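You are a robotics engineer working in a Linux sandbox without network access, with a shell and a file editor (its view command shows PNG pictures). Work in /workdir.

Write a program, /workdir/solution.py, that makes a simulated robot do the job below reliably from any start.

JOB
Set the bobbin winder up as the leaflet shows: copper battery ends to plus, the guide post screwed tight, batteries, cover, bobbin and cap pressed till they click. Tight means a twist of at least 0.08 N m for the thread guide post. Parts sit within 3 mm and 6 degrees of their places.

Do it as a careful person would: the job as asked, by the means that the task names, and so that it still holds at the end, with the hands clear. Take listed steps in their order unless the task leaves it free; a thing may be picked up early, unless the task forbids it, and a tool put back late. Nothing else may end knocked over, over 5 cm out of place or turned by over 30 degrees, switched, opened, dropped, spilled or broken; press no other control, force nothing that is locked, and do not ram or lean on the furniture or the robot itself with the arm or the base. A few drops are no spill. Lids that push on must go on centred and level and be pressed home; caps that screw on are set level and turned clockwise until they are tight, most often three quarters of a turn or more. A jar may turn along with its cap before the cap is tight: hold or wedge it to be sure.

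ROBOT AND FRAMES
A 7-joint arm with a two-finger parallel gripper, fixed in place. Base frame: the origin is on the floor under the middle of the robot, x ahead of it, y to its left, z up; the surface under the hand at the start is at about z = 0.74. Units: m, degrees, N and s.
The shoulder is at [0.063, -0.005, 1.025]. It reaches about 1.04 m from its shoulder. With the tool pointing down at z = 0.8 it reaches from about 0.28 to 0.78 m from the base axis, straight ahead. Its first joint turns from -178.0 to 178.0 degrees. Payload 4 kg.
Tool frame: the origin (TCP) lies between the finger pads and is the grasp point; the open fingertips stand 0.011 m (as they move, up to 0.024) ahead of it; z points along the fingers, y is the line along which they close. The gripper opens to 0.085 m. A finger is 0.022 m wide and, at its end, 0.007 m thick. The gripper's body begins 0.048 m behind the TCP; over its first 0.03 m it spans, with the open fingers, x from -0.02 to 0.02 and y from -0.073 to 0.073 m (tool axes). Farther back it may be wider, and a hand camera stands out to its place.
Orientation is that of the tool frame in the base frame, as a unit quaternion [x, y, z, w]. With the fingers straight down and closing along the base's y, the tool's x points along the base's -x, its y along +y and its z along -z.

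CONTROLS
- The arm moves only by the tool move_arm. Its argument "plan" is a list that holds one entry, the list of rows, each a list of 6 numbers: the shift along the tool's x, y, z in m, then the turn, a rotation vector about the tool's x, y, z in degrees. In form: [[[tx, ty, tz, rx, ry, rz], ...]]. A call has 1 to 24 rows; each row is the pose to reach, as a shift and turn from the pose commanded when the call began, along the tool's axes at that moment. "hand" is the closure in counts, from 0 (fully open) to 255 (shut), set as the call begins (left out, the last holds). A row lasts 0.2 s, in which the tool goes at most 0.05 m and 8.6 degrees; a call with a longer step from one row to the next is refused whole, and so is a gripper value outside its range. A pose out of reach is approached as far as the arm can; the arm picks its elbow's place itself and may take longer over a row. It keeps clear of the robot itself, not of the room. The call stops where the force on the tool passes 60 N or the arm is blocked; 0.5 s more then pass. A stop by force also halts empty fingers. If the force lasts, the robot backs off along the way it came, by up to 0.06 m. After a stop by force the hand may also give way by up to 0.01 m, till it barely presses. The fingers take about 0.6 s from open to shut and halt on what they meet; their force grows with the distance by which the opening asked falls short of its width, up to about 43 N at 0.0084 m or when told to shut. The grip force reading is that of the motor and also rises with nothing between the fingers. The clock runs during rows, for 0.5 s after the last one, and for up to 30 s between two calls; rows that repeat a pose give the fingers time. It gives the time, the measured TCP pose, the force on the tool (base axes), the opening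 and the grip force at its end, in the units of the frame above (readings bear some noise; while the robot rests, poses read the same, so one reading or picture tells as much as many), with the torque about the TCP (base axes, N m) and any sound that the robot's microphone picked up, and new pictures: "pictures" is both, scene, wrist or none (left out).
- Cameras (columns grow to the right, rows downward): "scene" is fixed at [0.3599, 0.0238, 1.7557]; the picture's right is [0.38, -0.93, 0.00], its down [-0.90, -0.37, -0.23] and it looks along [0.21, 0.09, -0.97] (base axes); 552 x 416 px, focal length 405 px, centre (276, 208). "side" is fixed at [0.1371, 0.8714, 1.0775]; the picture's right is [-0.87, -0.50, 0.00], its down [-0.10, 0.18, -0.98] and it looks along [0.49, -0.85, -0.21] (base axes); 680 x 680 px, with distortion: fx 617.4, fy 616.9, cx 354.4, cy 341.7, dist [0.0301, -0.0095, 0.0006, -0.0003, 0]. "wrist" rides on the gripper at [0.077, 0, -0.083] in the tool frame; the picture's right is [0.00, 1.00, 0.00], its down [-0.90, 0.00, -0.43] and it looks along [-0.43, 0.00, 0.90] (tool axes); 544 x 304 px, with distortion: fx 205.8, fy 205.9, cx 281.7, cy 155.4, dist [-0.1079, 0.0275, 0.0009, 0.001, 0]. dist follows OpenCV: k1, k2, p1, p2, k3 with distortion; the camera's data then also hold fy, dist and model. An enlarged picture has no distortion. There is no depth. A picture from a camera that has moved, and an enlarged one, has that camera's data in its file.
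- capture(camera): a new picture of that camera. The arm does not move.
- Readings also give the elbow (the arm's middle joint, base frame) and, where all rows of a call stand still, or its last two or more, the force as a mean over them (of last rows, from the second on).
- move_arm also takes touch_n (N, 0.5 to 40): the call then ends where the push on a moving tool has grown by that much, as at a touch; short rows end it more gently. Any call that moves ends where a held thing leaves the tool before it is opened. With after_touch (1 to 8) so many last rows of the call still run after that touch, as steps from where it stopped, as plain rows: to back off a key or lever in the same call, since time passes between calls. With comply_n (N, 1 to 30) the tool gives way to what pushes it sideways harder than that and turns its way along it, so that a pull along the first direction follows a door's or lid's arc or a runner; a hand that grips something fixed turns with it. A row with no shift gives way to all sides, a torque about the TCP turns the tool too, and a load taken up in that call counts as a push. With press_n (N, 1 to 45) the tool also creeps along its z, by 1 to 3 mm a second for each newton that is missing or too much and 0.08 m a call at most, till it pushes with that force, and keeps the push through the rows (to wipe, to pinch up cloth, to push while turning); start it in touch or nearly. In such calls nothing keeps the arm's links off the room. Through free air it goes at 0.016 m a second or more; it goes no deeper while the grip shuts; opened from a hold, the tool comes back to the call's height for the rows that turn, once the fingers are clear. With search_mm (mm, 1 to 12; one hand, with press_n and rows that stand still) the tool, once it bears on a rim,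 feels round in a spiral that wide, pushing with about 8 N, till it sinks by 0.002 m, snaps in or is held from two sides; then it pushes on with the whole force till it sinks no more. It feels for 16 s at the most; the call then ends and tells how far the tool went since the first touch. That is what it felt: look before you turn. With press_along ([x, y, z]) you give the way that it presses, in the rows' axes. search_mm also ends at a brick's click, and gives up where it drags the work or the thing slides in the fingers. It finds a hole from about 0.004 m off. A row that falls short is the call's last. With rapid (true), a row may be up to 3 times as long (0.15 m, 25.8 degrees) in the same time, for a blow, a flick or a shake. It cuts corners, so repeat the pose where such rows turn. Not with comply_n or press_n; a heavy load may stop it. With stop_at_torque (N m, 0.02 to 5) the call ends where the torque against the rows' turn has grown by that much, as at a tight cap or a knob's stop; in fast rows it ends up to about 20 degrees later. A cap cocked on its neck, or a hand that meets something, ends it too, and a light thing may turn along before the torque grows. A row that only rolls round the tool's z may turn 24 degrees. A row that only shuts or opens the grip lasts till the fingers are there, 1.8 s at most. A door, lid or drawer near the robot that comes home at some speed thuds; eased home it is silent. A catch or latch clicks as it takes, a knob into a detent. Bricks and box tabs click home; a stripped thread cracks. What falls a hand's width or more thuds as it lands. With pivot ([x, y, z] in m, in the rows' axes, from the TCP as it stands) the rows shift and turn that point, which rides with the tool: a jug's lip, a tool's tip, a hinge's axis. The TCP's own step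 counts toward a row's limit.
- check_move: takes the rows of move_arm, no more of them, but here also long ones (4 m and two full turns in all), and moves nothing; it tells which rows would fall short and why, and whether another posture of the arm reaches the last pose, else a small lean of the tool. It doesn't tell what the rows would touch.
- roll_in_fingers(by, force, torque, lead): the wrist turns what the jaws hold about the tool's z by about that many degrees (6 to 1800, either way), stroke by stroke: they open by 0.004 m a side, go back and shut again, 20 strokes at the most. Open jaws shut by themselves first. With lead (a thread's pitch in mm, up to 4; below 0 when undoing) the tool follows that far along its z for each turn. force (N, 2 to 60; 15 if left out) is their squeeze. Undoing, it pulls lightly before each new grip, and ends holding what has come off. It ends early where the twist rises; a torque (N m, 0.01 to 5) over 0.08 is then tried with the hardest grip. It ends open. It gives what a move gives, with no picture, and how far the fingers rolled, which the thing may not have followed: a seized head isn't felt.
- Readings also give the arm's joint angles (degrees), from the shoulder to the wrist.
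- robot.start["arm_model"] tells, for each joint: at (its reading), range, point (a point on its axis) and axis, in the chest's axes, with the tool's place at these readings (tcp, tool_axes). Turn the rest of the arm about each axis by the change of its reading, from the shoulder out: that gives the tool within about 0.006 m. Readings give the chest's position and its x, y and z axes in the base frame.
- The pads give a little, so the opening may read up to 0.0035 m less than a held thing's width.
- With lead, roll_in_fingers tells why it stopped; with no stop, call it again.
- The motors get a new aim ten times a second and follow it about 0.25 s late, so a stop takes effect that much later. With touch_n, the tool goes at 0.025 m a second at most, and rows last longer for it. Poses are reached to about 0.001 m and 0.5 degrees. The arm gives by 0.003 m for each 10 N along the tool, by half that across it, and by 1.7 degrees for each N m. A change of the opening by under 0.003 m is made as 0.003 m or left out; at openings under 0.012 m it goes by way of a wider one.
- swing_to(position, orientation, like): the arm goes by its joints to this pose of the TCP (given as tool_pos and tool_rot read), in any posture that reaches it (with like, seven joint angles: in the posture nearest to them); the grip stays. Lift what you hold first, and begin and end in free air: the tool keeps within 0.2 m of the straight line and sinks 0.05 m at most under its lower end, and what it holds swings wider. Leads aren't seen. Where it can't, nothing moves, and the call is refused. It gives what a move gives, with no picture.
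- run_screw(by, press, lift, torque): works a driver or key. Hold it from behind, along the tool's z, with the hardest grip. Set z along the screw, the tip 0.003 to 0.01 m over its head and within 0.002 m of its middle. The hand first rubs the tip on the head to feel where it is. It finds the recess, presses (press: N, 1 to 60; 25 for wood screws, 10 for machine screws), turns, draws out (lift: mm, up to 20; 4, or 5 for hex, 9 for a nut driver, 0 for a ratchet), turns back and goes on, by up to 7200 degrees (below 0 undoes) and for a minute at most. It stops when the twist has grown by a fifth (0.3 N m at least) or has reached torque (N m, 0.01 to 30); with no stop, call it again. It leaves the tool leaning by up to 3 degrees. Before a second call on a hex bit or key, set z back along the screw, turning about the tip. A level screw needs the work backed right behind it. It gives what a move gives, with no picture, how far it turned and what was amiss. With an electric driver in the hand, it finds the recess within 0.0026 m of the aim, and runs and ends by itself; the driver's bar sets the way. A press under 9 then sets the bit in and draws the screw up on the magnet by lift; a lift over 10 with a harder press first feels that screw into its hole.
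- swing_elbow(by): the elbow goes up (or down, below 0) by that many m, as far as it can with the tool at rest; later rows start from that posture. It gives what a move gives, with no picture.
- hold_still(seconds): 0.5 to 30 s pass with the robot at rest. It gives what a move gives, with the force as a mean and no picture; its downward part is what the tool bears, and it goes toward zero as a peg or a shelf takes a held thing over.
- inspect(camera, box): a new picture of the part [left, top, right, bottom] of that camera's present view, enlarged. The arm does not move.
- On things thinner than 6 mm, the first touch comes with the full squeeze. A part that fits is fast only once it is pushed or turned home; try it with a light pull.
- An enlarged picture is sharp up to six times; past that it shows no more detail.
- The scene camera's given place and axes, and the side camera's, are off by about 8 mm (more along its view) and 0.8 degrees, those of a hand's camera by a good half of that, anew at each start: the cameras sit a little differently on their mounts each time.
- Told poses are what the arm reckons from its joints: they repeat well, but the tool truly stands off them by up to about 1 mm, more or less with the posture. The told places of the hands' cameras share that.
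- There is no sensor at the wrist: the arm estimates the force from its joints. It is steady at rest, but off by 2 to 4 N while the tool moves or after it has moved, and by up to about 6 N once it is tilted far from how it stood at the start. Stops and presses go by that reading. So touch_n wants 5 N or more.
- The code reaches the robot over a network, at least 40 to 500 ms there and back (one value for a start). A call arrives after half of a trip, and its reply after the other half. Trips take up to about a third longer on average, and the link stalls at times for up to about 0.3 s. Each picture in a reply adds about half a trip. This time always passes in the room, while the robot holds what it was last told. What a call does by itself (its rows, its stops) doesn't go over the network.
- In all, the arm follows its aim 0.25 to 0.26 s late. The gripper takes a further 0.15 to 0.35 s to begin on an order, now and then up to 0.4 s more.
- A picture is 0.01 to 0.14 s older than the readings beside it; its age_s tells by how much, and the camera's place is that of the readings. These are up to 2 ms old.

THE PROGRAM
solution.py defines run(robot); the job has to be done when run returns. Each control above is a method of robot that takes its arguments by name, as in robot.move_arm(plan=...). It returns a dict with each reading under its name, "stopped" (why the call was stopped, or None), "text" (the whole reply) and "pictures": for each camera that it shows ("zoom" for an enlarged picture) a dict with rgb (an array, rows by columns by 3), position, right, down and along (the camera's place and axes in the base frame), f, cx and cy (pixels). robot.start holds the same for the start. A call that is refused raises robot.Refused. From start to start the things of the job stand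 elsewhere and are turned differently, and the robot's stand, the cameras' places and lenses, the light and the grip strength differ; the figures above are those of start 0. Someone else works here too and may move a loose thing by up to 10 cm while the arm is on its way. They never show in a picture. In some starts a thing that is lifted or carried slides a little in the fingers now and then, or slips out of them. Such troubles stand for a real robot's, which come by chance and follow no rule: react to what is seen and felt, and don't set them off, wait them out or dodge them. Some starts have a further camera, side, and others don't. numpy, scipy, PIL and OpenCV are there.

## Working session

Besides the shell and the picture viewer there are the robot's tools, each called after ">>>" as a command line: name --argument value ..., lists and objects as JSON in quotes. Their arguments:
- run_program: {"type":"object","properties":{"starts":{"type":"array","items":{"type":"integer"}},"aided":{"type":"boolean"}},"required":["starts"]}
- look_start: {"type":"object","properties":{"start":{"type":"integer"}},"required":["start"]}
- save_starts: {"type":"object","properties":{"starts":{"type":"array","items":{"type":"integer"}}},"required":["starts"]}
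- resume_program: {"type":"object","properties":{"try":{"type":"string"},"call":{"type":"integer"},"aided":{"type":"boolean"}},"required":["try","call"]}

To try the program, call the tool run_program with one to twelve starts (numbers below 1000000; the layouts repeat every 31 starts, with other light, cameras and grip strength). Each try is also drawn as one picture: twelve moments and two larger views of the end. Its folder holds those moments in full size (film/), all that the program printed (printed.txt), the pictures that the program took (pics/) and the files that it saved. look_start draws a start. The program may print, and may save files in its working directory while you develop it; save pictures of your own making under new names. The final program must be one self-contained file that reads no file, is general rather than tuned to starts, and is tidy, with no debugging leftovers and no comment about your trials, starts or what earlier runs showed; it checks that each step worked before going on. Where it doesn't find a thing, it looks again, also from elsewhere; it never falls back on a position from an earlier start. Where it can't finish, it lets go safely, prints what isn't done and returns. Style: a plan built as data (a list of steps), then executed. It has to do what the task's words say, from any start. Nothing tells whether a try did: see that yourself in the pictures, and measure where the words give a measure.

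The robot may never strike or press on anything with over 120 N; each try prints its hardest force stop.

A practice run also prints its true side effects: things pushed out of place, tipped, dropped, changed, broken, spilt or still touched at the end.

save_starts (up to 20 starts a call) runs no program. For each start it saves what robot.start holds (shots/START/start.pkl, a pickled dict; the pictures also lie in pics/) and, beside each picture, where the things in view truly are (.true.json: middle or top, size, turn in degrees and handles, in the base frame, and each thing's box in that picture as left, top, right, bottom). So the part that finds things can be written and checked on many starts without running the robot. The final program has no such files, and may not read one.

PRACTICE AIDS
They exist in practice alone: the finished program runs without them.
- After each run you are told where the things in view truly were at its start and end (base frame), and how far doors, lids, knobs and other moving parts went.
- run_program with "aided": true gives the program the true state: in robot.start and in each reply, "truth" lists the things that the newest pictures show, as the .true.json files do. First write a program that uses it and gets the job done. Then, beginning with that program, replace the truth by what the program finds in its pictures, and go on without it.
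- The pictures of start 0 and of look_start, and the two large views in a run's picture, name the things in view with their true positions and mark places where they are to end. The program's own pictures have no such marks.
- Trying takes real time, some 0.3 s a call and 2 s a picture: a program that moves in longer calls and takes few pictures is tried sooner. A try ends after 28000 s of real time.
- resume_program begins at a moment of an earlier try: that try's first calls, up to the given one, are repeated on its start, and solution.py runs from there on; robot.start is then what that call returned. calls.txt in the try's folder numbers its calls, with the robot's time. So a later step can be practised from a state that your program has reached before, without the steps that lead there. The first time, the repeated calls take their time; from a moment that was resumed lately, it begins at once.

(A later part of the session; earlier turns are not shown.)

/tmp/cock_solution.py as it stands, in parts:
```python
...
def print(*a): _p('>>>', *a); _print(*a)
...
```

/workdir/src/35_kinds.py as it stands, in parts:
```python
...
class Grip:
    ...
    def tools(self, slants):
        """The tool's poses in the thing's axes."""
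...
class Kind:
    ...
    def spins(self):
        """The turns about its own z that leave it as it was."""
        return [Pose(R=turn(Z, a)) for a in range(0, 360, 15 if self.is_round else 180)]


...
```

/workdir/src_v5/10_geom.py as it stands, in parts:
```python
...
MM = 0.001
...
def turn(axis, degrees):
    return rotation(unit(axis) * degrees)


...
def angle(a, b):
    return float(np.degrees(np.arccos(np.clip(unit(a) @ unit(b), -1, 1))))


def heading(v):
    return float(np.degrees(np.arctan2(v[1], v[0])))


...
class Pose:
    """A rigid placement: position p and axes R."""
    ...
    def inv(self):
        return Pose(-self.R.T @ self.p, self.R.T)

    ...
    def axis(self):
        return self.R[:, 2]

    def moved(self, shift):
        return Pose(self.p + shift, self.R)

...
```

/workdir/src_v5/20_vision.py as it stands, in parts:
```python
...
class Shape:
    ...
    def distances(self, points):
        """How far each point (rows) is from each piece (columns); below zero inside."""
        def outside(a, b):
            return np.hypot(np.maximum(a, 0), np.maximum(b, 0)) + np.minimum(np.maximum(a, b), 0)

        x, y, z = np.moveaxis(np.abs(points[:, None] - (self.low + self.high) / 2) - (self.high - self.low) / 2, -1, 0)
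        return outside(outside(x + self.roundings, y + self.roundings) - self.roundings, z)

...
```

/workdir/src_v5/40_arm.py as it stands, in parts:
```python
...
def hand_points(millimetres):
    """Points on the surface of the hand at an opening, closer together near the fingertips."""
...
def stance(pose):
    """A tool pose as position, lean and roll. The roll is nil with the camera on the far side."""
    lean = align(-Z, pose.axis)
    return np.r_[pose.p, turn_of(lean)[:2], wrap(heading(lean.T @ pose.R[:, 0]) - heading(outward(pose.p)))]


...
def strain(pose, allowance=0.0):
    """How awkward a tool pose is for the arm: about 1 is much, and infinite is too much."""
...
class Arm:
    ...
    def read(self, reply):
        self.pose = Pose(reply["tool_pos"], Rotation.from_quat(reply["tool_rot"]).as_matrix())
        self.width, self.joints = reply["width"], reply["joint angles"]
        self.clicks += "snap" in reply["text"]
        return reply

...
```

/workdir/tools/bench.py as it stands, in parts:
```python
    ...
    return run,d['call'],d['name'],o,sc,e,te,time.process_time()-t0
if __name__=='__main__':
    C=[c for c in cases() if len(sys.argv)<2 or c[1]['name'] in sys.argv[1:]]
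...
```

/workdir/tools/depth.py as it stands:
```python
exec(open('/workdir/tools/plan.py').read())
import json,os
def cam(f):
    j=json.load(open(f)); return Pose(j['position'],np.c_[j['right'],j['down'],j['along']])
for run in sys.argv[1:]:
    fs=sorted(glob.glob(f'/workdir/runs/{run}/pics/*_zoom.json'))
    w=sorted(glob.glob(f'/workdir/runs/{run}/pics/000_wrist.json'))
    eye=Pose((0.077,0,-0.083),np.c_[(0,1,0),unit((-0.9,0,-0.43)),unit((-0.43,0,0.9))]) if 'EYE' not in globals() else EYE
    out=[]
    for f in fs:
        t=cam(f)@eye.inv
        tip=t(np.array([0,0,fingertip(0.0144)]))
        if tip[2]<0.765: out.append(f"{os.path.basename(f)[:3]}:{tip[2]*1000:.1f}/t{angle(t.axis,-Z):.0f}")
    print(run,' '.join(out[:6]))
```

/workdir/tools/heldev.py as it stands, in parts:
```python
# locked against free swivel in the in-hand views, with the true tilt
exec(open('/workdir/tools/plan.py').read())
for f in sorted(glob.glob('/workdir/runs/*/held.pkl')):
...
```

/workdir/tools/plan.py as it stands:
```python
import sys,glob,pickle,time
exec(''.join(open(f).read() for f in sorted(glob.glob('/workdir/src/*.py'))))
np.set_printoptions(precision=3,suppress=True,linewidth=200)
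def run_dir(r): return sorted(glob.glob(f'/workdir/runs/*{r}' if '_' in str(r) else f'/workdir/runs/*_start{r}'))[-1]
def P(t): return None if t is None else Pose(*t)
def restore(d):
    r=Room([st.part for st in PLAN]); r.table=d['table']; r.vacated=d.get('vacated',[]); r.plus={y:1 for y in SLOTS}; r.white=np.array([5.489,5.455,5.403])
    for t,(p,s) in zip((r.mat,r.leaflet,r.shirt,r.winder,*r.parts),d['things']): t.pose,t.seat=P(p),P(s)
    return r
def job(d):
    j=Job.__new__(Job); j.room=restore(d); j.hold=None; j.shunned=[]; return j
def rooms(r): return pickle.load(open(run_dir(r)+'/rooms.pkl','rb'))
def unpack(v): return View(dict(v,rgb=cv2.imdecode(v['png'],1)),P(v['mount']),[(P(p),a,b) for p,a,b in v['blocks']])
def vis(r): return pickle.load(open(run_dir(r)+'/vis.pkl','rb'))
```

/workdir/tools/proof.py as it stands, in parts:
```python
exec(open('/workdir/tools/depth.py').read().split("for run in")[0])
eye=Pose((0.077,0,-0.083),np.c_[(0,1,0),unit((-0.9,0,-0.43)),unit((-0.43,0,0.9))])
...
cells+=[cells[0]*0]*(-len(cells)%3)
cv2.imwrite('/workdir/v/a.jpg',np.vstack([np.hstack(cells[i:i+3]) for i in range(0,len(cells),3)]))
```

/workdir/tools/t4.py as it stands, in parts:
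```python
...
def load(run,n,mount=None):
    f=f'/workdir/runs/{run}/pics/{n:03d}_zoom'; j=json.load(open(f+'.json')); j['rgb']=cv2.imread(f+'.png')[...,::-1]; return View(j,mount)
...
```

>>> resume_program --try "051_start235" --call 133 --aided true

```text
start 235: the program ran to its end; ended at 334 s after 56 calls; force stops 0; side effects: none; picture: runs/052_start235/film.png
truly, at the start (base frame, m): bobbin winder middle [0.592, 0.06, 0.791], turned 80.0 degrees; winding spool middle [0.479, 0.13, 0.761], turned -62.0 degrees; battery middle [0.564, -0.128, 0.756], turned -91.0 degrees; battery middle [0.614, -0.129, 0.756], turned -91.0 degrees; battery cover middle [0.725, -0.055, 0.761], turned 133.0 degrees; thread guide post middle [0.517, -0.102, 0.76], turned 63.0 degrees; empty bobbin middle [0.733, 0.016, 0.755], turned 122.0 degrees; spool cap middle [0.573, 0.253, 0.757], turned -80.0 degrees; bobbin winder board middle [0.641, 0.061, 0.746], turned -91.0 degrees
truly, at the end (base frame, m): bobbin winder middle [0.592, 0.059, 0.791], turned 80.0 degrees; winding spool middle [0.479, 0.13, 0.761], turned -62.0 degrees; battery middle [0.586, 0.109, 0.791], turned 79.0 degrees; battery middle [0.611, 0.105, 0.79], turned 79.0 degrees; battery cover middle [0.658, 0.051, 0.782], turned -155.0 degrees; thread guide post middle [0.517, -0.102, 0.76], turned 63.0 degrees; empty bobbin middle [0.733, 0.015, 0.755], turned 122.0 degrees; spool cap middle [0.573, 0.253, 0.757], turned -80.0 degrees; bobbin winder board middle [0.641, 0.061, 0.746], turned -91.0 degrees; bobbin winder leaflet middle [0.928, 0.201, 0.873], turned -84.0 degrees
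Traceback (most recent call last):
  File "solution.py", line 1679, in run
    try: _run(_Robot(robot))
         ~~~~^^^^^^^^^^^^^^^
  File "solution.py", line 1700, in _run
    job.find_mat(); job.map_surroundings(); job.seek(r.winder); job.calibrate(); job.map_surroundings()
                                                                ~~~~~~~~~~~~~^^
  File "solution.py", line 1620, in g
    try: r = f(self, *a, **k)
             ~^^^^^^^^^^^^^^^
  File "solution.py", line 1114, in calibrate
    raise Trouble("the views of the winder do not agree")
<run_path>.Trouble: the views of the winder do not agree
```

```bash
cd /workdir && cat src/*.py exp/dev.py exp/lab.py > solution.py
```

```text
(no output)
```

>>> run_program --starts '[0,1,2,3]' --aided true

```text
start 0: the program ran to its end; ended at 2459 s after 1319 calls; force stops 0; side effects: none; picture: runs/053_start0/film.png
truly, at the start (base frame, m): bobbin winder middle [0.651, 0.1, 0.791], turned 92.0 degrees; winding spool middle [0.483, 0.329, 0.761], turned -88.0 degrees; battery middle [0.563, -0.07, 0.756], turned -90.0 degrees; battery middle [0.613, -0.07, 0.756], turned -90.0 degrees; battery cover middle [0.479, 0.0, 0.752], turned 8.0 degrees; thread guide post middle [0.523, 0.21, 0.76], turned 43.0 degrees; empty bobbin middle [0.792, 0.28, 0.746], turned -134.0 degrees; spool cap middle [0.489, 0.146, 0.748], turned -125.0 degrees; bobbin winder board middle [0.637, 0.12, 0.746], turned -90.0 degrees
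truly, at the end (base frame, m): bobbin winder middle [0.643, 0.131, 0.791], turned 101.0 degrees; winding spool middle [0.629, 0.075, 0.8], turned -24.0 degrees; battery middle [0.888, -0.153, 0.747], turned 34.0 degrees; battery middle [0.645, 0.18, 0.79], turned 101.0 degrees; battery cover middle [0.632, 0.178, 0.791], turned 101.0 degrees; thread guide post middle [0.682, 0.071, 0.798], turned 33.0 degrees; empty bobbin middle [0.669, 0.124, 0.793], turned 40.0 degrees; spool cap middle [0.63, 0.075, 0.83], turned 13.0 degrees; bobbin winder board middle [0.637, 0.12, 0.746], turned -90.0 degrees; bobbin winder leaflet middle [0.929, 0.212, 0.873], turned -93.0 degrees
press the second battery in, copper end to plus: the battery was not found
press the second battery in, copper end to plus: the battery was not found
press the second battery in, copper end to plus: the battery was not found
press the cover on: the cover was not gripped as planned
screw the guide post tight: the part has slipped out of the fingers
press the cap on: the cap was not gripped as planned

start 1: the program ran to its end; ended at 2093 s after 1021 calls; force stops 0; side effects: none; picture: runs/053_start1/film.png
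truly, at the start (base frame, m): bobbin winder middle [0.667, 0.17, 0.791], turned -90.0 degrees; winding spool middle [0.823, 0.307, 0.761], turned -1.0 degrees; battery middle [0.613, -0.02, 0.756], turned -90.0 degrees; battery middle [0.663, -0.02, 0.756], turned -90.0 degrees; battery cover middle [0.538, -0.009, 0.757], turned 110.0 degrees; thread guide post middle [0.53, 0.131, 0.751], turned 94.0 degrees; empty bobbin middle [0.527, 0.322, 0.746], turned -79.0 degrees; spool cap middle [0.571, 0.221, 0.757], turned 104.0 degrees
truly, at the end (base frame, m): bobbin winder middle [0.665, 0.172, 0.791], turned -89.0 degrees; winding spool middle [0.688, 0.224, 0.8], turned -96.0 degrees; battery middle [0.681, 0.124, 0.79], turned -89.0 degrees; battery middle [0.655, 0.123, 0.79], turned -88.0 degrees; battery cover middle [0.819, 0.125, 0.759], turned -87.0 degrees; thread guide post middle [0.638, 0.237, 0.798], turned -64.0 degrees; empty bobbin middle [0.641, 0.183, 0.793], turned 125.0 degrees; spool cap middle [0.688, 0.224, 0.83], turned 150.0 degrees; bobbin winder board middle [0.687, 0.17, 0.746], turned -90.0 degrees; bobbin winder leaflet middle [0.958, 0.289, 0.873], turned -89.0 degrees
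press the cover on: the cover could not be turned the right way
press the cover on: the cover has shifted in the fingers
press the cover on: the cover cannot be reached
press the cover on: the cover cannot be reached
press the cover on: the cover cannot be reached

start 2: the program ran to its end; ended at 1865 s after 923 calls; force stops 0; side effects: none; picture: runs/053_start2/film.png
truly, at the start (base frame, m): bobbin winder middle [0.582, 0.267, 0.791], turned 121.0 degrees; winding spool middle [0.656, 0.516, 0.77], turned -142.0 degrees; battery middle [0.463, 0.091, 0.756], turned -93.0 degrees; battery middle [0.513, 0.088, 0.756], turned -93.0 degrees; battery cover middle [0.383, 0.09, 0.757], turned -164.0 degrees; thread guide post middle [0.416, 0.462, 0.751], turned -124.0 degrees; empty bobbin middle [0.453, 0.307, 0.755], turned -35.0 degrees; spool cap middle [0.409, 0.591, 0.748], turned -81.0 degrees
truly, at the end (base frame, m): bobbin winder middle [0.582, 0.267, 0.791], turned 121.0 degrees; winding spool middle [0.588, 0.21, 0.8], turned -107.0 degrees; battery middle [0.701, 0.259, 0.747], turned -97.0 degrees; battery middle [0.567, 0.314, 0.79], turned 121.0 degrees; battery cover middle [0.556, 0.307, 0.791], turned -59.0 degrees; thread guide post middle [0.684, 0.218, 0.75], turned -9.0 degrees; empty bobbin middle [0.609, 0.269, 0.793], turned -50.0 degrees; spool cap middle [0.589, 0.21, 0.83], turned -41.0 degrees; bobbin winder board middle [0.548, 0.276, 0.746], turned -93.0 degrees; bobbin winder leaflet middle [0.822, 0.382, 0.873], turned -97.0 degrees
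press the first battery in, copper end to plus: no clear route was found
press the second battery in, copper end to plus: the battery cannot be reached
press the second battery in, copper end to plus: the battery cannot be reached
press the second battery in, copper end to plus: the battery cannot be reached
press the cover on: the cover is no longer where it was
screw the guide post tight: the post cannot be reached
screw the guide post tight: the post cannot be reached
screw the guide post tight: the post cannot be reached

start 3: the program ran to its end; ended at 1696 s after 957 calls; force stops 0; side effects: bw cell1 on the floor; picture: runs/053_start3/film.png
truly, at the start (base frame, m): bobbin winder middle [0.55, 0.086, 0.791], turned 50.0 degrees; winding spool middle [0.533, 0.383, 0.755], turned -10.0 degrees; battery middle [0.513, -0.12, 0.756], turned -90.0 degrees; battery middle [0.563, -0.12, 0.756], turned -90.0 degrees; battery cover middle [0.444, -0.119, 0.758], turned -33.0 degrees; thread guide post middle [0.497, 0.245, 0.76], turned -177.0 degrees; empty bobbin middle [0.717, 0.271, 0.75], turned -114.0 degrees; spool cap middle [0.73, 0.14, 0.748], turned -18.0 degrees; bobbin winder board middle [0.587, 0.07, 0.746], turned -90.0 degrees
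truly, at the end (base frame, m): bobbin winder middle [0.55, 0.085, 0.791], turned 50.0 degrees; winding spool middle [0.498, 0.061, 0.8], turned -91.0 degrees; battery middle [0.569, 0.132, 0.79], turned 50.0 degrees; battery middle [0.318, 0.169, 0.007], turned 30.0 degrees; battery cover middle [0.607, 0.298, 0.783], turned 173.0 degrees; thread guide post middle [0.527, 0.018, 0.798], turned 19.0 degrees; empty bobbin middle [0.491, 0.278, 0.759], turned -7.0 degrees; spool cap middle [0.498, 0.061, 0.83], turned 54.0 degrees; bobbin winder board middle [0.587, 0.07, 0.746], turned -90.0 degrees
press the cover on: there is no room to set the cover down
press the cover on: the cover is no longer where it was
press the cover on: there is no room to set the cover down
screw the guide post tight: the part has slipped out of the fingers
press the bobbin on its spindle: the bobbin is no longer where it was
press the bobbin on its spindle: the bobbin is no longer where it was
press the bobbin on its spindle: the bobbin is no longer where it was
```

```bash
cd /workdir; for s in 0 1 2 3; do echo == $s; grep -E "LAB|>>>" runs/053_start$s/dev.txt | cut -c1-110 | awk '{ if ($0 ~ /RETAKEN/) printf " -> ok %s\n", $NF; else if ($0 ~ /tilt/) printf "%s", $0; else printf "\n   %s\n", $0 }'; done
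```

```text
== 0
109#71 LAB battery (648 70 786) tilt 11 W (-29 4 7) -> ok 15
151#98 LAB battery (672 259 756) tilt 169 W (158 -28 -23) -> ok 15
238#152 LAB battery (797 34 747) tilt 56 W (-72 -144 -31) -> ok 15

   269#172 LAB trouble drop the part has slipped out of the fingers

   368#221 >>> press the second battery in, copper end to plus: the battery was not found

   476#271 >>> press the second battery in, copper end to plus: the battery was not found

   590#322 >>> press the second battery in, copper end to plus: the battery was not found

   590#322 LAB FAILED battery calls 150
627#342 LAB cover (624 -86 764) tilt 176 W (-184 34 -15) -> ok 52
751#406 LAB cover (800 -29 752) tilt 180 W (-135 -144 -26) -> ok 52
876#470 LAB cover (641 262 761) tilt 180 W (163 3 -18) -> ok 52
1005#535 LAB cover (695 16 783) tilt 36 W (-85 -41 4)
   1040#553 >>> press the cover on: the cover was not gripped as planned
 -> ok 69
1262#674 LAB post (696 245 759) tilt 77 W (101 -74 -21) -> ok 35
1352#721 LAB post (607 202 819) tilt 0 W (76 21 40) -> ok 16
1397#749 LAB post (579 235 760) tilt 90 W (114 43 -19)
   1458#769 >>> screw the guide post tight: the part has slipped out of the fingers
 -> ok 50
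1690#853 LAB bobbin (535 238 755) tilt 0 W (125 85 -25) -> ok 15
1730#880 LAB bobbin (597 126 785) tilt 0 W (3 46 5) -> ok 16
1807#933 LAB spool (726 183 764) tilt 90 W (35 -92 -12) -> ok 53
1921#998 LAB spool (739 80 764) tilt 90 W (-68 -86 -12) -> ok 52
2037#1063 LAB spool (677 -2 764) tilt 90 W (-137 -10 -15) -> ok 35
2194#1174 LAB cap (660 175 811) tilt 0 W (41 -25 30) -> ok 15
2235#1201 LAB cap (622 -33 757) tilt 0 W (-157 52 -22)
   2264#1219 >>> press the cap on: the cap was not gripped as planned
 -> ok 34
2308#1247 LAB cap (565 122 757) tilt 180 W (6 79 -23) -> ok 54
== 1
110#68 LAB battery (664 3 756) tilt 140 W (168 -3 -23) -> ok 15
159#95 LAB battery (606 178 756) tilt 127 W (-7 -61 -23) -> ok 33
301#165 LAB battery (603 296 756) tilt 34 W (-125 -64 -24) -> ok 15
350#193 LAB battery (662 246 786) tilt 9 W (-75 -5 6) -> ok 15
452#245 LAB cover (695 172 800) tilt 16 W (-1 28 21) -> ok 15
508#272 LAB cover (676 -48 763) tilt 176 W (219 8 -17)
   708#360 >>> press the cover on: the cover could not be turned the right way

   738#375 >>> press the cover on: the cover has shifted in the fingers
 -> ok 123
814#407 LAB cover (818 125 759) tilt 166 W (46 151 -19)
   860#426 >>> press the cover on: the cover cannot be reached

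   872#430 >>> press the cover on: the cover cannot be reached

   884#434 >>> press the cover on: the cover cannot be reached

   884#434 LAB FAILED cover calls 23
966#474 LAB post (626 158 795) tilt 0 W (13 -41 15) -> ok 16
1017#502 LAB post (619 257 795) tilt 0 W (-86 -48 16) -> ok 15
1062#529 LAB post (530 255 751) tilt 90 W (-85 -136 -29) -> ok 35
1492#674 LAB bobbin (621 116 785) tilt 180 W (55 -45 6) -> ok 15
1536#701 LAB bobbin (730 78 755) tilt 180 W (95 63 -24) -> ok 15
1617#753 LAB spool (754 203 764) tilt 90 W (-29 89 -15) -> ok 33
1705#798 LAB spool (710 98 800) tilt 180 W (75 43 21) -> ok 15
1748#825 LAB spool (754 236 764) tilt 90 W (-62 90 -15) -> ok 53
1904#914 LAB cap (548 148 748) tilt 0 W (21 -117 -31) -> ok 15
1948#941 LAB cap (595 244 760) tilt 119 W (-74 -68 -19) -> ok 35
2038#988 LAB cap (715 114 787) tilt 0 W (59 49 8) -> ok 15
== 2
104#71 LAB battery (759 148 747) tilt 76 W (-193 -91 -32)
   185#110 >>> press the first battery in, copper end to plus: no clear route was found
 -> ok 49
229#132 LAB battery (620 317 756) tilt 70 W (23 -59 -23) -> ok 34
366#203 LAB battery (693 261 747) tilt 85 W (-62 -92 -33)
   381#214 >>> press the second battery in, copper end to plus: the battery cannot be reached

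   414#218 >>> press the second battery in, copper end to plus: the battery cannot be reached

   447#222 >>> press the second battery in, copper end to plus: the battery cannot be reached

   447#222 LAB FAILED battery calls 15
508#242 LAB cover (552 253 796) tilt 16 W (4 33 16) -> ok 20
581#274 LAB cover (572 154 775) tilt 36 W (-92 67 -5) -> ok 15
628#301 LAB cover (513 426 761) tilt 180 W (172 -23 -19) -> ok 52
749#366 LAB cover (542 310 800) tilt 21 W (58 12 20)
   842#396 >>> press the cover on: the cover is no longer where it was
 -> ok 38
975#466 LAB post (684 218 750) tilt 78 W (-95 -62 -30)
   994#478 >>> screw the guide post tight: the post cannot be reached

   1027#482 >>> screw the guide post tight: the post cannot be reached

   1060#486 >>> screw the guide post tight: the post cannot be reached

   1060#486 LAB FAILED post calls 16
1118#506 LAB bobbin (596 334 785) tilt 0 W (50 -46 5) -> ok 16
1160#534 LAB bobbin (630 173 755) tilt 0 W (-105 8 -24) -> ok 16
1255#589 LAB spool (630 369 764) tilt 90 W (63 -94 -16) -> ok 51
1362#652 LAB spool (696 308 761) tilt 180 W (-24 -119 -19) -> ok 15
1402#679 LAB spool (509 221 764) tilt 90 W (-2 86 -17) -> ok 37
1522#753 LAB cap (562 323 811) tilt 0 W (58 -11 30) -> ok 15
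1562#780 LAB cap (627 251 787) tilt 180 W (-37 -30 6) -> ok 54
1706#847 LAB cap (539 372 757) tilt 180 W (112 -17 -24) -> ok 57
== 3
105#77 LAB battery (609 195 756) tilt 151 W (122 25 -23) -> ok 15

   151#105 LAB lost battery
181#125 LAB battery (519 119 786) tilt 0 W (6 45 7) -> ok 15
218#152 LAB battery (523 78 786) tilt 108 W (-23 16 7) -> ok 15
296#205 LAB cover (663 234 761) tilt 180 W (187 8 -18)
   336#225 >>> press the cover on: there is no room to set the cover down

   365#238 >>> press the cover on: the cover is no longer where it was

   447#277 >>> press the cover on: there is no room to set the cover down

   447#277 LAB FAILED cover calls 68
521#321 LAB post (642 218 760) tilt 90 W (161 14 -19) -> ok 36
608#369 LAB post (590 118 790) tilt 90 W (51 -10 11) -> ok 34
707#415 LAB post (590 116 792) tilt 64 W (50 -11 13)
   832#465 >>> screw the guide post tight: the part has slipped out of the fingers
 -> ok 63
1051#551 LAB bobbin (519 23 820) tilt 0 W (-67 -16 41)
   1125#607 >>> press the bobbin on its spindle: the bobbin is no longer where it was

   1137#614 >>> press the bobbin on its spindle: the bobbin is no longer where it was

   1200#641 >>> press the bobbin on its spindle: the bobbin is no longer where it was

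   1200#641 LAB FAILED bobbin calls 85
1261#682 LAB spool (583 -69 764) tilt 90 W (-97 -124 -15) -> ok 34
1331#728 LAB spool (537 190 764) tilt 90 W (72 77 -16) -> ok 35
1403#775 LAB spool (642 127 800) tilt 0 W (91 -44 20) -> ok 18
1475#829 LAB cap (620 106 790) tilt 114 W (61 -40 11) -> ok 35
1558#876 LAB cap (662 177 757) tilt 0 W (143 -27 -22) -> ok 15
1595#903 LAB cap (683 90 760) tilt 119 W (90 -99 -19) -> ok 35
```

```bash
cd /workdir && cat > tools/labv.py <<'E'
# labv.py RUN:CALL ... -> wide, far and close views of lab cases
exec(open('/workdir/tools/plan.py').read())
def lab(r): return pickle.load(open(run_dir(r)+'/lab.pkl','rb'))
if __name__=='__main__':
    rows=[]
    for a in sys.argv[1:]:
        r,c=a.split(':'); d=min(lab(r),key=lambda d:abs(d['call']-int(c)))
        ims=[cv2.imdecode(v['png'],1)[...,::-1] for v in [d['wide'],d['far']]+d.get('views',[d['far']]*2)[:1]]
        ims=[cv2.resize(i,(435,243),interpolation=cv2.INTER_AREA) for i in ims]; cv2.putText(ims[0],a,(2,14),0,.5,(0,255,255),1); rows.append(np.hstack(ims))
    cv2.imwrite('/workdir/v/a.jpg',np.vstack(rows))
E
python tools/labv.py 053_start1:407 053_start2:203 053_start2:466 053_start3:551; sed -n '/^508#272/,/^884#434 LAB/p' runs/053_start1/dev.txt | cut -c1-150
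```

```text
508#272 LAB cover (676 -48 763) tilt 176 W (219 8 -17)
518#284 seek cover 65 65 22 21 0 71 (676 -45 769) t176 az117 err(0.4 2.9 5.6) tt176 [23s]
549#288 recognise cover 0.76 (676 -47 765) t176 az125 err(-0.2 0.5 2.3) tt176 [8s]
549#288 way_for cover via mat (672 -39 778) t36 r117 slant140 w55/66 
565#291 confirm cover True 0.64 (-0.4 0.8 -0.0) -0.3 
573#296 pick 0.70 d(-0.2 0.5 0.5) 0.5 w55.2 
582#299 raise_elbow True 1.7s q(60 65 30 65 32 40 -94) to q(52 63 13 64 52 46 -105) 
582#300 check_hold 0.68 d(2.1 -0.0 -1.8) 0.4 w55.2 
587#302 feel 6N touch goal(0.1 0.3 6.9) 
590#304 set_down (714 365 845) t50 r-50 
595#308 recognise cover 0.83 (727 360 784) t90 az-22 err(0.1 -0.1 0.6) tt90 [9s]
595#308 way_for cover via mat (722 362 798) t20 r-50 slant110 w55/66 
608#311 confirm cover True 0.75 (-0.8 0.0 0.0) -0.1 
616#316 pick 0.79 d(0.7 -0.2 -0.9) 0.1 w55.2 
622#318 raise_elbow True 2.8s q(-19 67 -48 50 31 61 42) to q(-5 60 -4 52 -17 59 65) 
622#319 check_hold 0.82 d(-0.2 0.0 0.5) -0.1 w55.2 
628#321 feel 6N none goal(-0.0 -0.3 3.8) 
632#323 set_down (780 52 845) t21 r50 
636#327 recognise cover 0.80 (783 56 785) t89 az54 err(-0.4 0.1 1.9) tt90 [8s]
636#327 way_for cover via mat (781 54 800) t11 r50 slant100 w55/66 
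649#330 confirm cover True 0.91 (0.5 0.5 -0.0) 0.2 
657#335 pick 0.92 d(-0.0 0.1 -0.1) -0.2 w55.2 
659#337 check_hold 0.92 d(-0.0 -0.2 0.1) -0.3 w55.2 
664#339 feel 6N touch goal(0.1 -0.3 5.0) 
668#341 set_down (762 -22 850) t10 r50 
672#345 recognise cover 0.81 (763 -20 784) t90 az48 err(0.1 -0.3 0.6) tt90 [8s]
672#345 way_for cover via mat (763 -20 799) t0 r-130 slant90 w55/66 
688#349 confirm cover True 0.78 (0.3 0.4 0.0) 0.6 
696#354 pick 0.90 d(1.6 0.0 -1.2) 0.0 w55.2 
700#356 check_hold 0.85 d(0.0 -0.1 0.3) 0.1 w55.2 
705#358 feel 6N touch goal(0.3 -0.5 8.8) 
708#360 set_down (764 -20 849) t0 r0 
708#360 >>> press the cover on: the cover could not be turned the right way
713#365 recognise cover 0.88 (766 -20 784) t90 az178 err(0.5 0.1 0.7) tt90 [8s]
713#365 way_for cover via mat (751 -20 790) t65 r0 slant25 w55/66 
726#368 confirm cover True 0.80 (-0.1 -0.6 0.1) -0.3 
734#373 pick 0.88 d(0.6 -0.1 -0.4) -0.3 w55.2 
738#375 >>> press the cover on: the cover has shifted in the fingers
748#378 feel 6N touch goal(0.5 -0.2 7.0) 
751#380 set_down (764 -27 824) t25 r-89 
757#384 recognise cover 0.37 (765 2 783) t90 az-1 err(0.4 -19.1 22.2) tt0 [10s]
770#387 seek cover 78 (766 21 762) t0 az89 err(0.8 0.4 0.5) tt0 [5s]
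780#391 recognise cover 0.84 (766 22 762) t0 az89 err(0.5 0.5 1.2) tt0 [9s]
780#391 way_for cover direct (766 22 778) t0 r87 slant0 w55/66 
794#394 confirm cover True 0.90 (-0.0 0.5 0.1) 0.0 
802#399 pick 0.88 d(0.7 0.3 -0.6) 0.0 w55.2 
802#399 LAB RETAKEN cover calls 123
814#407 LAB cover (818 125 759) tilt 166 W (46 151 -19)
850#422 seek cover 63 31 50 0 22 0 73 (815 131 767) t14 az94 err(-2.7 6.3 7.8) tt166 [26s]
860#426 recognise cover 0.72 (818 126 761) t169 az-176 err(0.4 0.9 1.9) tt166 [7s]
860#426 >>> press the cover on: the cover cannot be reached
872#430 recognise cover 0.78 (819 125 761) t166 az180 err(0.7 0.5 1.9) tt166 [7s]
872#430 >>> press the cover on: the cover cannot be reached
884#434 recognise cover 0.72 (818 126 761) t166 az177 err(0.4 0.8 2.1) tt166 [8s]
884#434 recognise split (0.5 -0.6 -0.0) [8s]
884#434 >>> press the cover on: the cover cannot be reached
884#434 LAB FAILED cover calls 23
```

View /workdir/v/a.jpg

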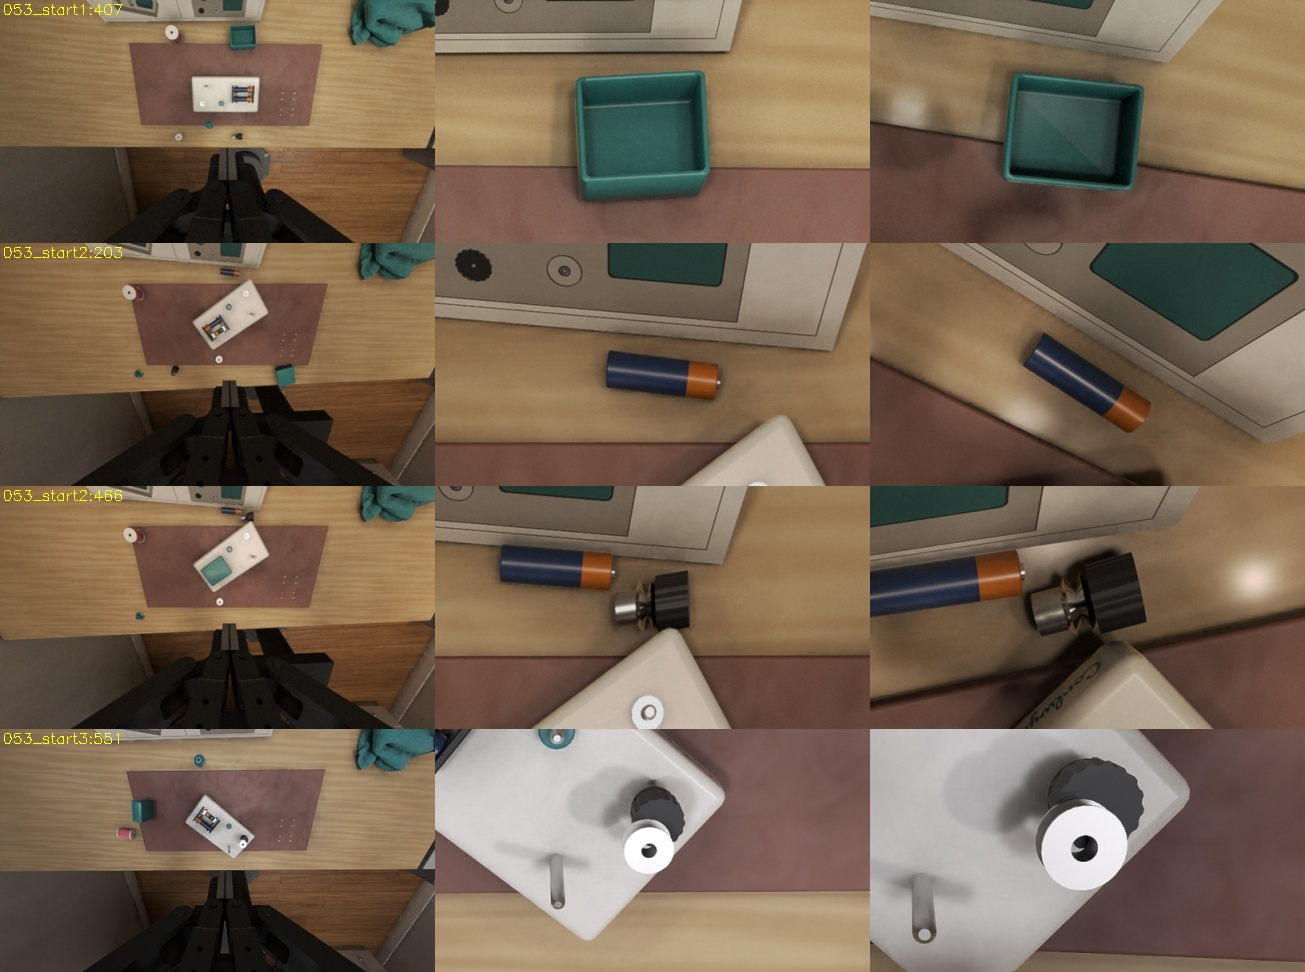

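```bash
cd /workdir && cat > /tmp/u.py <<'E'
exec(open('/workdir/tools/plan.py').read())
from collections import Counter
for run,call,idx in (('053_start1',426,2),('053_start2',214,1),('053_start2',478,3)):
    d=min(vis(run),key=lambda d:abs(d['call']-call)); j=job(d['room']); r=j.room; part=r.parts[idx]; part.pose=P(d['got'][1])
    L=r.leaflet.pose; print(run,part.name,part.pose.p,'in leaflet',L.inv(part.pose.p)*1000,'leaflet',L.p,heading(L.R[:,0]),'in winder',r.winder.pose.inv(part.pose.p)*1000)
    kind=part.kind; level = part.pose @ Pose(R=turn(Z, heading(part.pose.R.T @ Z) * kind.is_round))
    names=['table']; rows=[]
    for grip in kind.grips:
        for grasp in grip.tools(range(0,181,5)):
            for pose in (level@s for s in kind.spins()):
                tool=pose@grasp; cant=tool.R[2,1]; up,overlap=Z-cant*tool.R[:,1],-grip.bite*tool.axis[2]+7*abs(tool.R[2,0])
                for lift in np.arange(0,overlap-1.5,2):
                  for side in (-9,0,9):
                    t=tool.moved((lift*up+side*tool.R[:,0])*MM)
                    if t.axis[2]>=0 or strain(t)==np.inf: continue
                    pts=t(np.vstack([hand_points(round(w)) for w in (grip.width,grip.width+4)]))
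                    g={'table':pts[:,2].min()-r.table}
                    for th in (r.mat,r.leaflet,r.winder): g[th.name]=th.shape.distances(th.pose.inv(pts)).min()
                    rows.append((min(g.values())*1000,grip.across,grip.at,round(angle(t.axis,-Z)),round(stance(t)[5]),round(angle(t.axis,-pose.axis)),lift,side,{k:round(v*1000,1) for k,v in g.items()},round(strain(t),2)))
    rows.sort(key=lambda r:-r[0])
    for x in rows[:6]: print('  ',x)
E
python /tmp/u.py | sed 's/np.float64//g'
```

```text
053_start1 cover [0.818 0.126 0.761] in leaflet [ -51.284 -164.181    3.769] leaflet [0.863 0.29  0.739] 0.577765035663883 in winder [ 45.225 151.423 -17.306]
   ((16.250829783084363), 'x', 0, 44, -6, 125, (6.0), 9, {'table': (22.0), 'mat': (16.3), 'leaflet': (39.0), 'winder': (22.1)}, (0.99))
   ((15.94783329370845), 'x', 0, 39, -6, 130, (6.0), 9, {'table': (21.9), 'mat': (15.9), 'leaflet': (37.6), 'winder': (30.9)}, (0.75))
   ((14.686525571796935), 'x', 0, 44, -6, 125, (4.0), 9, {'table': (20.0), 'mat': (14.7), 'leaflet': (38.3), 'winder': (20.1)}, (0.99))
   ((14.364790694308036), 'x', 0, 39, -6, 130, (4.0), 9, {'table': (19.9), 'mat': (14.4), 'leaflet': (36.9), 'winder': (28.9)}, (0.75))
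   ((14.067540288804533), 'x', 0, 34, -6, 135, (4.0), 9, {'table': (19.9), 'mat': (14.1), 'leaflet': (35.6), 'winder': (37.7)}, (0.52))
   ((13.798686293236637), 'x', 0, 29, -6, 140, (4.0), 9, {'table': (19.8), 'mat': (13.8), 'leaflet': (34.5), 'winder': (46.4)}, (0.3))
053_start2 battery [0.693 0.261 0.748] in leaflet [ -17.054 -139.631    1.61 ] leaflet [0.727 0.398 0.74 ] -7.632317472359193 in winder [-61.968 -92.18  -32.102]
   ((0.8906576789056708), 'z', 0, 15, -32, 90, (4.0), 0, {'table': (4.5), 'mat': (10.4), 'leaflet': (0.9), 'winder': (1.1)}, (0.07))
   ((-0.20984182826011383), 'z', 0, 0, -32, 90, (0.0), -9, {'table': (3.2), 'mat': (1.4), 'leaflet': (-0.2), 'winder': (1.0)}, (0.01))
   ((-0.6979805733963156), 'z', 0, 0, -32, 90, (0.0), 0, {'table': (3.2), 'mat': (10.4), 'leaflet': (-0.7), 'winder': (2.0)}, (0.01))
   ((-0.7330781898625109), 'z', 0, 15, -32, 90, (2.0), 9, {'table': (4.8), 'mat': (18.7), 'leaflet': (-0.7), 'winder': (1.5)}, (0.07))
   ((-0.7601147750926334), 'y', 0, 29, -125, 115, (4.0), 9, {'table': (2.3), 'mat': (3.3), 'leaflet': (-0.8), 'winder': (0.4)}, (0.93))
   ((-0.7601147750926334), 'y', 0, 29, 55, 115, (4.0), -9, {'table': (2.3), 'mat': (3.3), 'leaflet': (-0.8), 'winder': (0.4)}, (0.32))
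053_start2 post [0.684 0.217 0.751] in leaflet [ -20.859 -184.356    3.945] leaflet [0.727 0.398 0.74 ] -7.632317472359193 in winder [-95.169 -61.72  -28.717]
   ((0.9156957979938484), 'z', 0, 20, -15, 90, (6.0), 0, {'table': (2.2), 'mat': (4.9), 'leaflet': (2.4), 'winder': (0.9)}, (0.11))
   ((0.3103459776780393), 'z', 0, 20, -15, 90, (4.0), 9, {'table': (2.5), 'mat': (12.8), 'leaflet': (0.3), 'winder': (6.4)}, (0.11))
   ((0.27374050838002706), 'z', 0, 20, -15, 90, (4.0), 0, {'table': (0.3), 'mat': (4.0), 'leaflet': (1.7), 'winder': (1.1)}, (0.11))
   ((-0.0311883295590603), 'z', 0, 20, -15, 90, (6.0), 9, {'table': (4.4), 'mat': (13.5), 'leaflet': (-0.0), 'winder': (6.7)}, (0.11))
   ((-0.41645181652655294), 'z', 0, 20, -15, 90, (2.0), 9, {'table': (0.6), 'mat': (12.5), 'leaflet': (-0.4), 'winder': (5.6)}, (0.11))
   ((-0.46211021815911574), 'z', 0, 13, -17, 90, (4.0), 0, {'table': (2.8), 'mat': (5.2), 'leaflet': (-0.5), 'winder': (4.4)}, (0.05))
```

```bash
cd /workdir && sed -n '/^296#205/,/^447#277 LAB/p' runs/053_start3/dev.txt | cut -c1-150; echo; sed -n '/^1005#535/,/LAB RETAKEN/p' runs/053_start0/dev.txt | cut -c1-150; echo;  sed -n '/^749#366/,/LAB RETAKEN/p' runs/053_start2/dev.txt | cut -c1-150; echo; sed -n '/^1051#551/,/LAB FAILED/p' runs/053_start3/dev.txt | cut -c1-150
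```

```text
296#205 LAB cover (663 234 761) tilt 180 W (187 8 -18)
304#212 seek cover 78 (663 234 762) t180 az165 err(-0.1 0.2 0.6) tt180 [5s]
313#216 recognise cover 0.87 (663 233 762) t180 az-25 err(-0.0 -0.9 1.4) tt180 [8s]
313#216 recognise split (-0.8 0.0 -0.0) [8s]
313#216 way_for cover via mat (657 228 785) t55 r20 slant125 w55/59 
329#219 raise_elbow True 2.2s q(-16 55 -36 113 16 -26 28) to q(3 48 -8 114 40 -36 -9) 
329#220 confirm cover True 0.69 (0.3 0.2 0.1) 0.8 
336#225 pick 0.88 d(2.0 0.4 -0.7) -0.2 w55.2 
336#225 >>> press the cover on: there is no room to set the cover down
343#228 feel 6N touch goal(0.2 0.4 8.4) 
346#230 set_down (659 230 837) t55 r21 
352#235 recognise cover 0.86 (664 234 762) t180 az-84 err(0.7 -1.1 1.4) tt180 [8s]
352#235 way_for cover via mat (656 227 774) t40 r20 slant140 w55/66 
365#237 MOVED battery cover (663 235 761) (591 270 761)
365#238 confirm cover False 0.00 (-0.5 0.6 -0.0) 0.1 
365#238 >>> press the cover on: the cover is no longer where it was
370#243 recognise cover 0.00 (641 249 783) t90 az44 err(49.8 -20.8 22.2) tt180 [7s]
370#243 recognise split (2.2 -1.3 0.0) [7s]
380#246 seek cover 87 (590 270 762) t180 az167 err(-0.5 0.4 0.5) tt180 [5s]
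390#250 recognise cover 0.83 (591 269 762) t180 az129 err(-0.2 -0.5 1.3) tt180 [9s]
390#250 way_for cover via mat (582 261 773) t55 r18 slant125 w55/66 
403#253 confirm cover True 0.69 (-0.0 -0.1 0.1) 0.8 
410#258 pick 0.83 d(1.2 0.9 -1.7) 0.1 w55.7 
417#261 check_hold 0.82 d(2.4 -0.1 3.4) -0.0 w55.2 
421#263 feel 6N touch goal(-0.2 0.0 8.2) 
425#265 set_down (633 -35 850) t35 r-49 
429#269 recognise cover 0.86 (626 -26 784) t90 az128 err(0.7 -1.3 0.6) tt90 [7s]
429#269 way_for cover via mat (619 -18 795) t45 r-51 slant45 w55/66 
440#271 raise_elbow True 0.0s q(49 51 45 106 30 20 -100) to q(49 51 45 106 30 20 -100) 
440#272 confirm cover True 0.90 (-0.2 -0.4 0.0) 0.1 
447#277 pick 0.94 d(0.7 0.6 -0.6) 0.1 w55.2 
447#277 >>> press the cover on: there is no room to set the cover down
447#277 LAB FAILED cover calls 68

1005#535 LAB cover (695 16 783) tilt 36 W (-85 -41 4)
1012#542 seek cover 84 (694 16 786) t35 az-37 err(-0.8 -0.1 2.8) tt36 [5s]
1022#546 recognise cover 0.61 (695 15 784) t38 az-40 err(-0.1 -0.8 1.0) tt36 [8s]
1022#546 way_for cover direct (697 8 794) t35 r22 slant20 w68/79 
1033#549 confirm cover True 0.77 (-0.2 0.1 0.1) -0.0 
1034#550 MOVED battery cover (695 16 783) (692 9 781)
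1036#551 MOVED battery cover (692 9 781) (700 -3 784)
1038#552 MOVED bobbin winder (651 100 791) (643 132 791)
1038#552 MOVED battery cover (700 -3 784) (696 12 790)
1038#552 !! move_arm ['stopped in row 2: the held thing left the tool; the commanded pose is now the measured one'] w 0.0224 q (-18 75 -18 32 -14 90 3
1040#553 MOVED battery cover (696 12 790) (705 0 778)
1040#553 >>> press the cover on: the cover was not gripped as planned
1042#554 MOVED battery cover (705 0 778) (710 -15 761)
1046#558 recognise cover 0.75 (709 -16 763) t179 az-72 err(-0.8 -0.5 1.7) tt180 [8s]
1057#562 recognise cover 0.81 (709 -16 762) t180 az180 err(-0.7 -0.8 0.9) tt180 [7s]
1057#562 recognise split (-0.5 -0.7 -0.0) [7s]
1057#562 way_for cover via mat (707 -6 780) t40 r-74 slant140 w55/66 
1073#565 raise_elbow True 1.7s q(35 64 40 65 6 57 -92) to q(26 60 18 65 28 61 -106) 
1073#566 confirm cover True 0.71 (0.0 -0.1 0.0) 0.4 
1080#571 pick 0.94 d(1.6 0.2 -1.0) -0.0 w55.2 
1084#573 check_hold 0.65 d(0.4 -0.7 0.3) -0.0 w55.2 
1089#575 feel 6N touch goal(-0.0 0.4 7.4) 
1092#577 set_down (553 10 842) t50 r-48 
1097#581 recognise cover 0.81 (538 28 783) t90 az133 err(-0.4 -0.3 0.0) tt90 [7s]
1097#581 way_for cover via mat (529 36 793) t50 r-52 slant40 w55/66 
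1109#583 raise_elbow True 0.0s q(72 55 57 122 27 12 -108) to q(72 55 57 122 27 12 -108) 
1109#584 confirm cover True 0.80 (0.7 -0.7 0.0) -0.0 
1117#589 pick 0.89 d(0.9 0.3 -0.9) -0.1 w55.2 
1123#592 check_hold 0.82 d(-1.0 -0.7 -1.2) -0.1 w55.2 
1128#594 feel 6N touch goal(0.3 0.0 8.0) 
1131#596 set_down (715 -79 822) t40 r89 
1136#600 recognise cover 0.83 (713 -91 762) t0 az82 err(-0.1 -0.6 0.6) tt0 [6s]
1136#600 way_for cover direct (713 -91 777) t0 r90 slant0 w55/66 
1147#603 confirm cover True 0.79 (-0.5 0.4 0.1) 0.3 
1154#608 pick 0.86 d(0.8 -0.9 -0.8) 0.0 w55.2 
1154#608 LAB RETAKEN cover calls 69

749#366 LAB cover (542 310 800) tilt 21 W (58 12 20)
813#389 seek cover 65 64 20 23 23 0 62 61 0 0 56 0 75 (541 311 799) t20 az-63 err(-1.3 1.2 -0.6) tt21 [56s]
824#393 recognise cover 0.58 (542 309 798) t0 az116 err(0.0 -1.0 -2.0) tt21 [12s]
824#393 way_for cover direct (541 310 815) t5 r83 slant5 w55/66 
842#396 confirm cover False 0.41 (-0.9 -1.2 -0.0) -1.5 
842#396 >>> press the cover on: the cover is no longer where it was
847#400 recognise cover 0.57 (542 309 802) t20 az-154 err(-0.0 -0.6 2.1) tt21 [11s]
847#400 way_for cover direct (537 307 817) t20 r83 slant0 w55/66 
862#403 confirm cover True 0.82 (-0.6 0.6 0.1) 0.1 
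870#408 pick 0.91 d(0.7 0.0 -0.1) -0.1 w55.4 
870#408 LAB RETAKEN cover calls 38

1051#551 LAB bobbin (519 23 820) tilt 0 W (-67 -16 41)
1100#596 seek bobbin 26 45 30 18 31 40 37 22 29 20 23 31 30 25 28 27 25 21 24 24 65 38 23 47 60 22 28 24 28 23 (503 17 790) t35 az32 err(-16.0 -5.7 -3
1111#600 recognise bobbin 0.56 (519 23 821) t1 az78 err(0.4 -0.4 0.8) tt0 [4s]
1117#604 recognise bobbin 0.52 (519 22 820) t0 az-131 err(0.3 -0.5 0.4) tt0 [4s]
1117#604 way_for bobbin direct (516 24 842) t10 r-29 slant10 w20/31 
1125#607 confirm bobbin False 0.31 (-0.1 0.0 0.0) -0.1 
1125#607 >>> press the bobbin on its spindle: the bobbin is no longer where it was
1129#611 recognise bobbin 0.50 (519 23 821) t1 az57 err(0.5 -0.5 0.8) tt0 [4s]
1129#611 way_for bobbin direct (516 25 842) t11 r-36 slant10 w20/31 
1137#614 confirm bobbin False 0.33 (-0.0 0.2 -0.0) -0.1 
1137#614 >>> press the bobbin on its spindle: the bobbin is no longer where it was
1140#618 recognise bobbin 0.45 (520 22 823) t179 az129 err(0.5 -0.7 2.6) tt0 [4s]
1140#618 way_for bobbin via mat (513 37 837) t54 r-70 slant125 w20/31 [16s]
1167#622 confirm bobbin True 0.69 (-0.3 0.0 -0.0) -0.1 
1173#627 pick 0.85 d(-0.2 0.4 0.9) 0.0 w19.5 
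1180#630 check_hold 0.74 d(-1.3 -0.6 -1.8) -1.3 w19.5 
1184#632 feel 6N touch goal(0.2 -0.2 8.7) 
1187#634 set_down (495 292 825) t34 r49 
1191#638 recognise bobbin 0.47 (492 277 763) t93 az83 err(0.5 -1.5 3.5) tt90 
1191#638 recognise split (-0.8 0.0 -0.0) 
1191#638 way_for bobbin via mat (494 297 777) t43 r49 slant50 w20/31 
1200#641 confirm bobbin False 0.28 (0.1 5.8 -0.0) 0.7 
1200#641 >>> press the bobbin on its spindle: the bobbin is no longer where it was
1200#641 LAB FAILED bobbin calls 85
```

```bash
cd /workdir && sed -n '/^238#152/,/^368#221 >>>/p' runs/053_start0/dev.txt | cut -c1-170; python - <<'E'
exec(open('/workdir/tools/depth.py').read().split("for run in")[0])
import json
ims=[]
for f in sorted(glob.glob('/workdir/runs/053_start0/pics/*_zoom.json')):
    n=int(f.split('/')[-1].split('_')[0]); d=json.load(open(f))
    if 170<n<225 and d['f']<260:
        c=cam(f); p=c.inv(np.array([.888,-.153,.747])); px=p[:2]/p[2]*d['f']+(d['cx'],d['cy'])
        im=cv2.imread(f.replace('json','png')); cv2.circle(im,tuple(px.astype(int)),14,(0,0,255),1); cv2.putText(im,str(n),(2,14),0,.5,(0,255,255),1); ims.append(im); print(n,px)
ims=ims[:6]; ims+=[ims[0]*0]*(-len(ims)%2)
cv2.imwrite('/workdir/v/a.jpg',np.vstack([np.hstack(ims[i:i+2]) for i in range(0,len(ims),2)]))
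E
```

```text
238#152 LAB battery (797 34 747) tilt 56 W (-72 -144 -31)
246#159 seek battery 80 (796 33 747) t90 az-2 err(-0.6 -1.2 0.3) tt56 
253#163 recognise battery 0.88 (797 34 747) t90 az-2 err(-0.3 -0.5 -0.1) tt56 
253#163 way_for battery direct (790 34 767) t20 r-5 slant110 w14/25 
260#166 confirm battery True 0.83 (0.1 0.0 -0.0) -0.0 
267#171 pick 0.89 d(-0.1 0.1 -0.7) -0.1 w14.4 
267#171 LAB RETAKEN battery calls 15
269#172 !! move_arm ['stopped in row 8: the held thing left the tool; the commanded pose is now the measured one'] w 0.0 q (-13 57 -27 57 13 62 48)
269#172 LAB trouble drop the part has slipped out of the fingers
273#176 seek battery 65 (657 150 772) t81 az91 err(-3.0 2.4 -17.7) tt170 
280#180 recognise battery 0.32 (662 147 802) t116 az98 err(1.8 -0.5 12.1) tt170 [7s]
290#187 seek battery 63 28 23 29 71 (658 149 776) t95 az93 err(-2.4 0.6 -13.7) tt170 [9s]
304#191 recognise battery 0.37 (662 148 807) t113 az97 err(2.5 0.4 16.8) tt170 [7s]
304#191 recognise split (0.6 -0.9 -0.0) [7s]
314#197 seek battery 56 22 32 73 (658 149 777) t95 az93 err(-2.5 0.6 -13.3) tt170 [7s]
326#201 recognise battery 0.34 (663 145 807) t113 az97 err(2.8 -2.8 16.8) tt170 [6s]
335#207 seek battery 61 23 27 72 (658 148 777) t95 az93 err(-2.5 0.5 -13.4) tt170 [7s]
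347#211 recognise battery 0.34 (663 148 807) t113 az97 err(2.5 0.3 16.8) tt170 [6s]
347#211 recognise split (0.7 -1.1 -0.0) [6s]
356#217 seek battery 54 26 23 70 (657 149 776) t96 az93 err(-2.7 0.6 -14.5) tt170 [7s]
368#221 recognise battery 0.36 (662 148 802) t114 az97 err(1.6 -0.4 11.9) tt170 [7s]
368#221 >>> press the second battery in, copper end to plus: the battery was not found
180 [427.877 -31.   ]
188 [429.607 -30.354]
206 [428.823 -30.868]
215 [428.154 -30.671]
```

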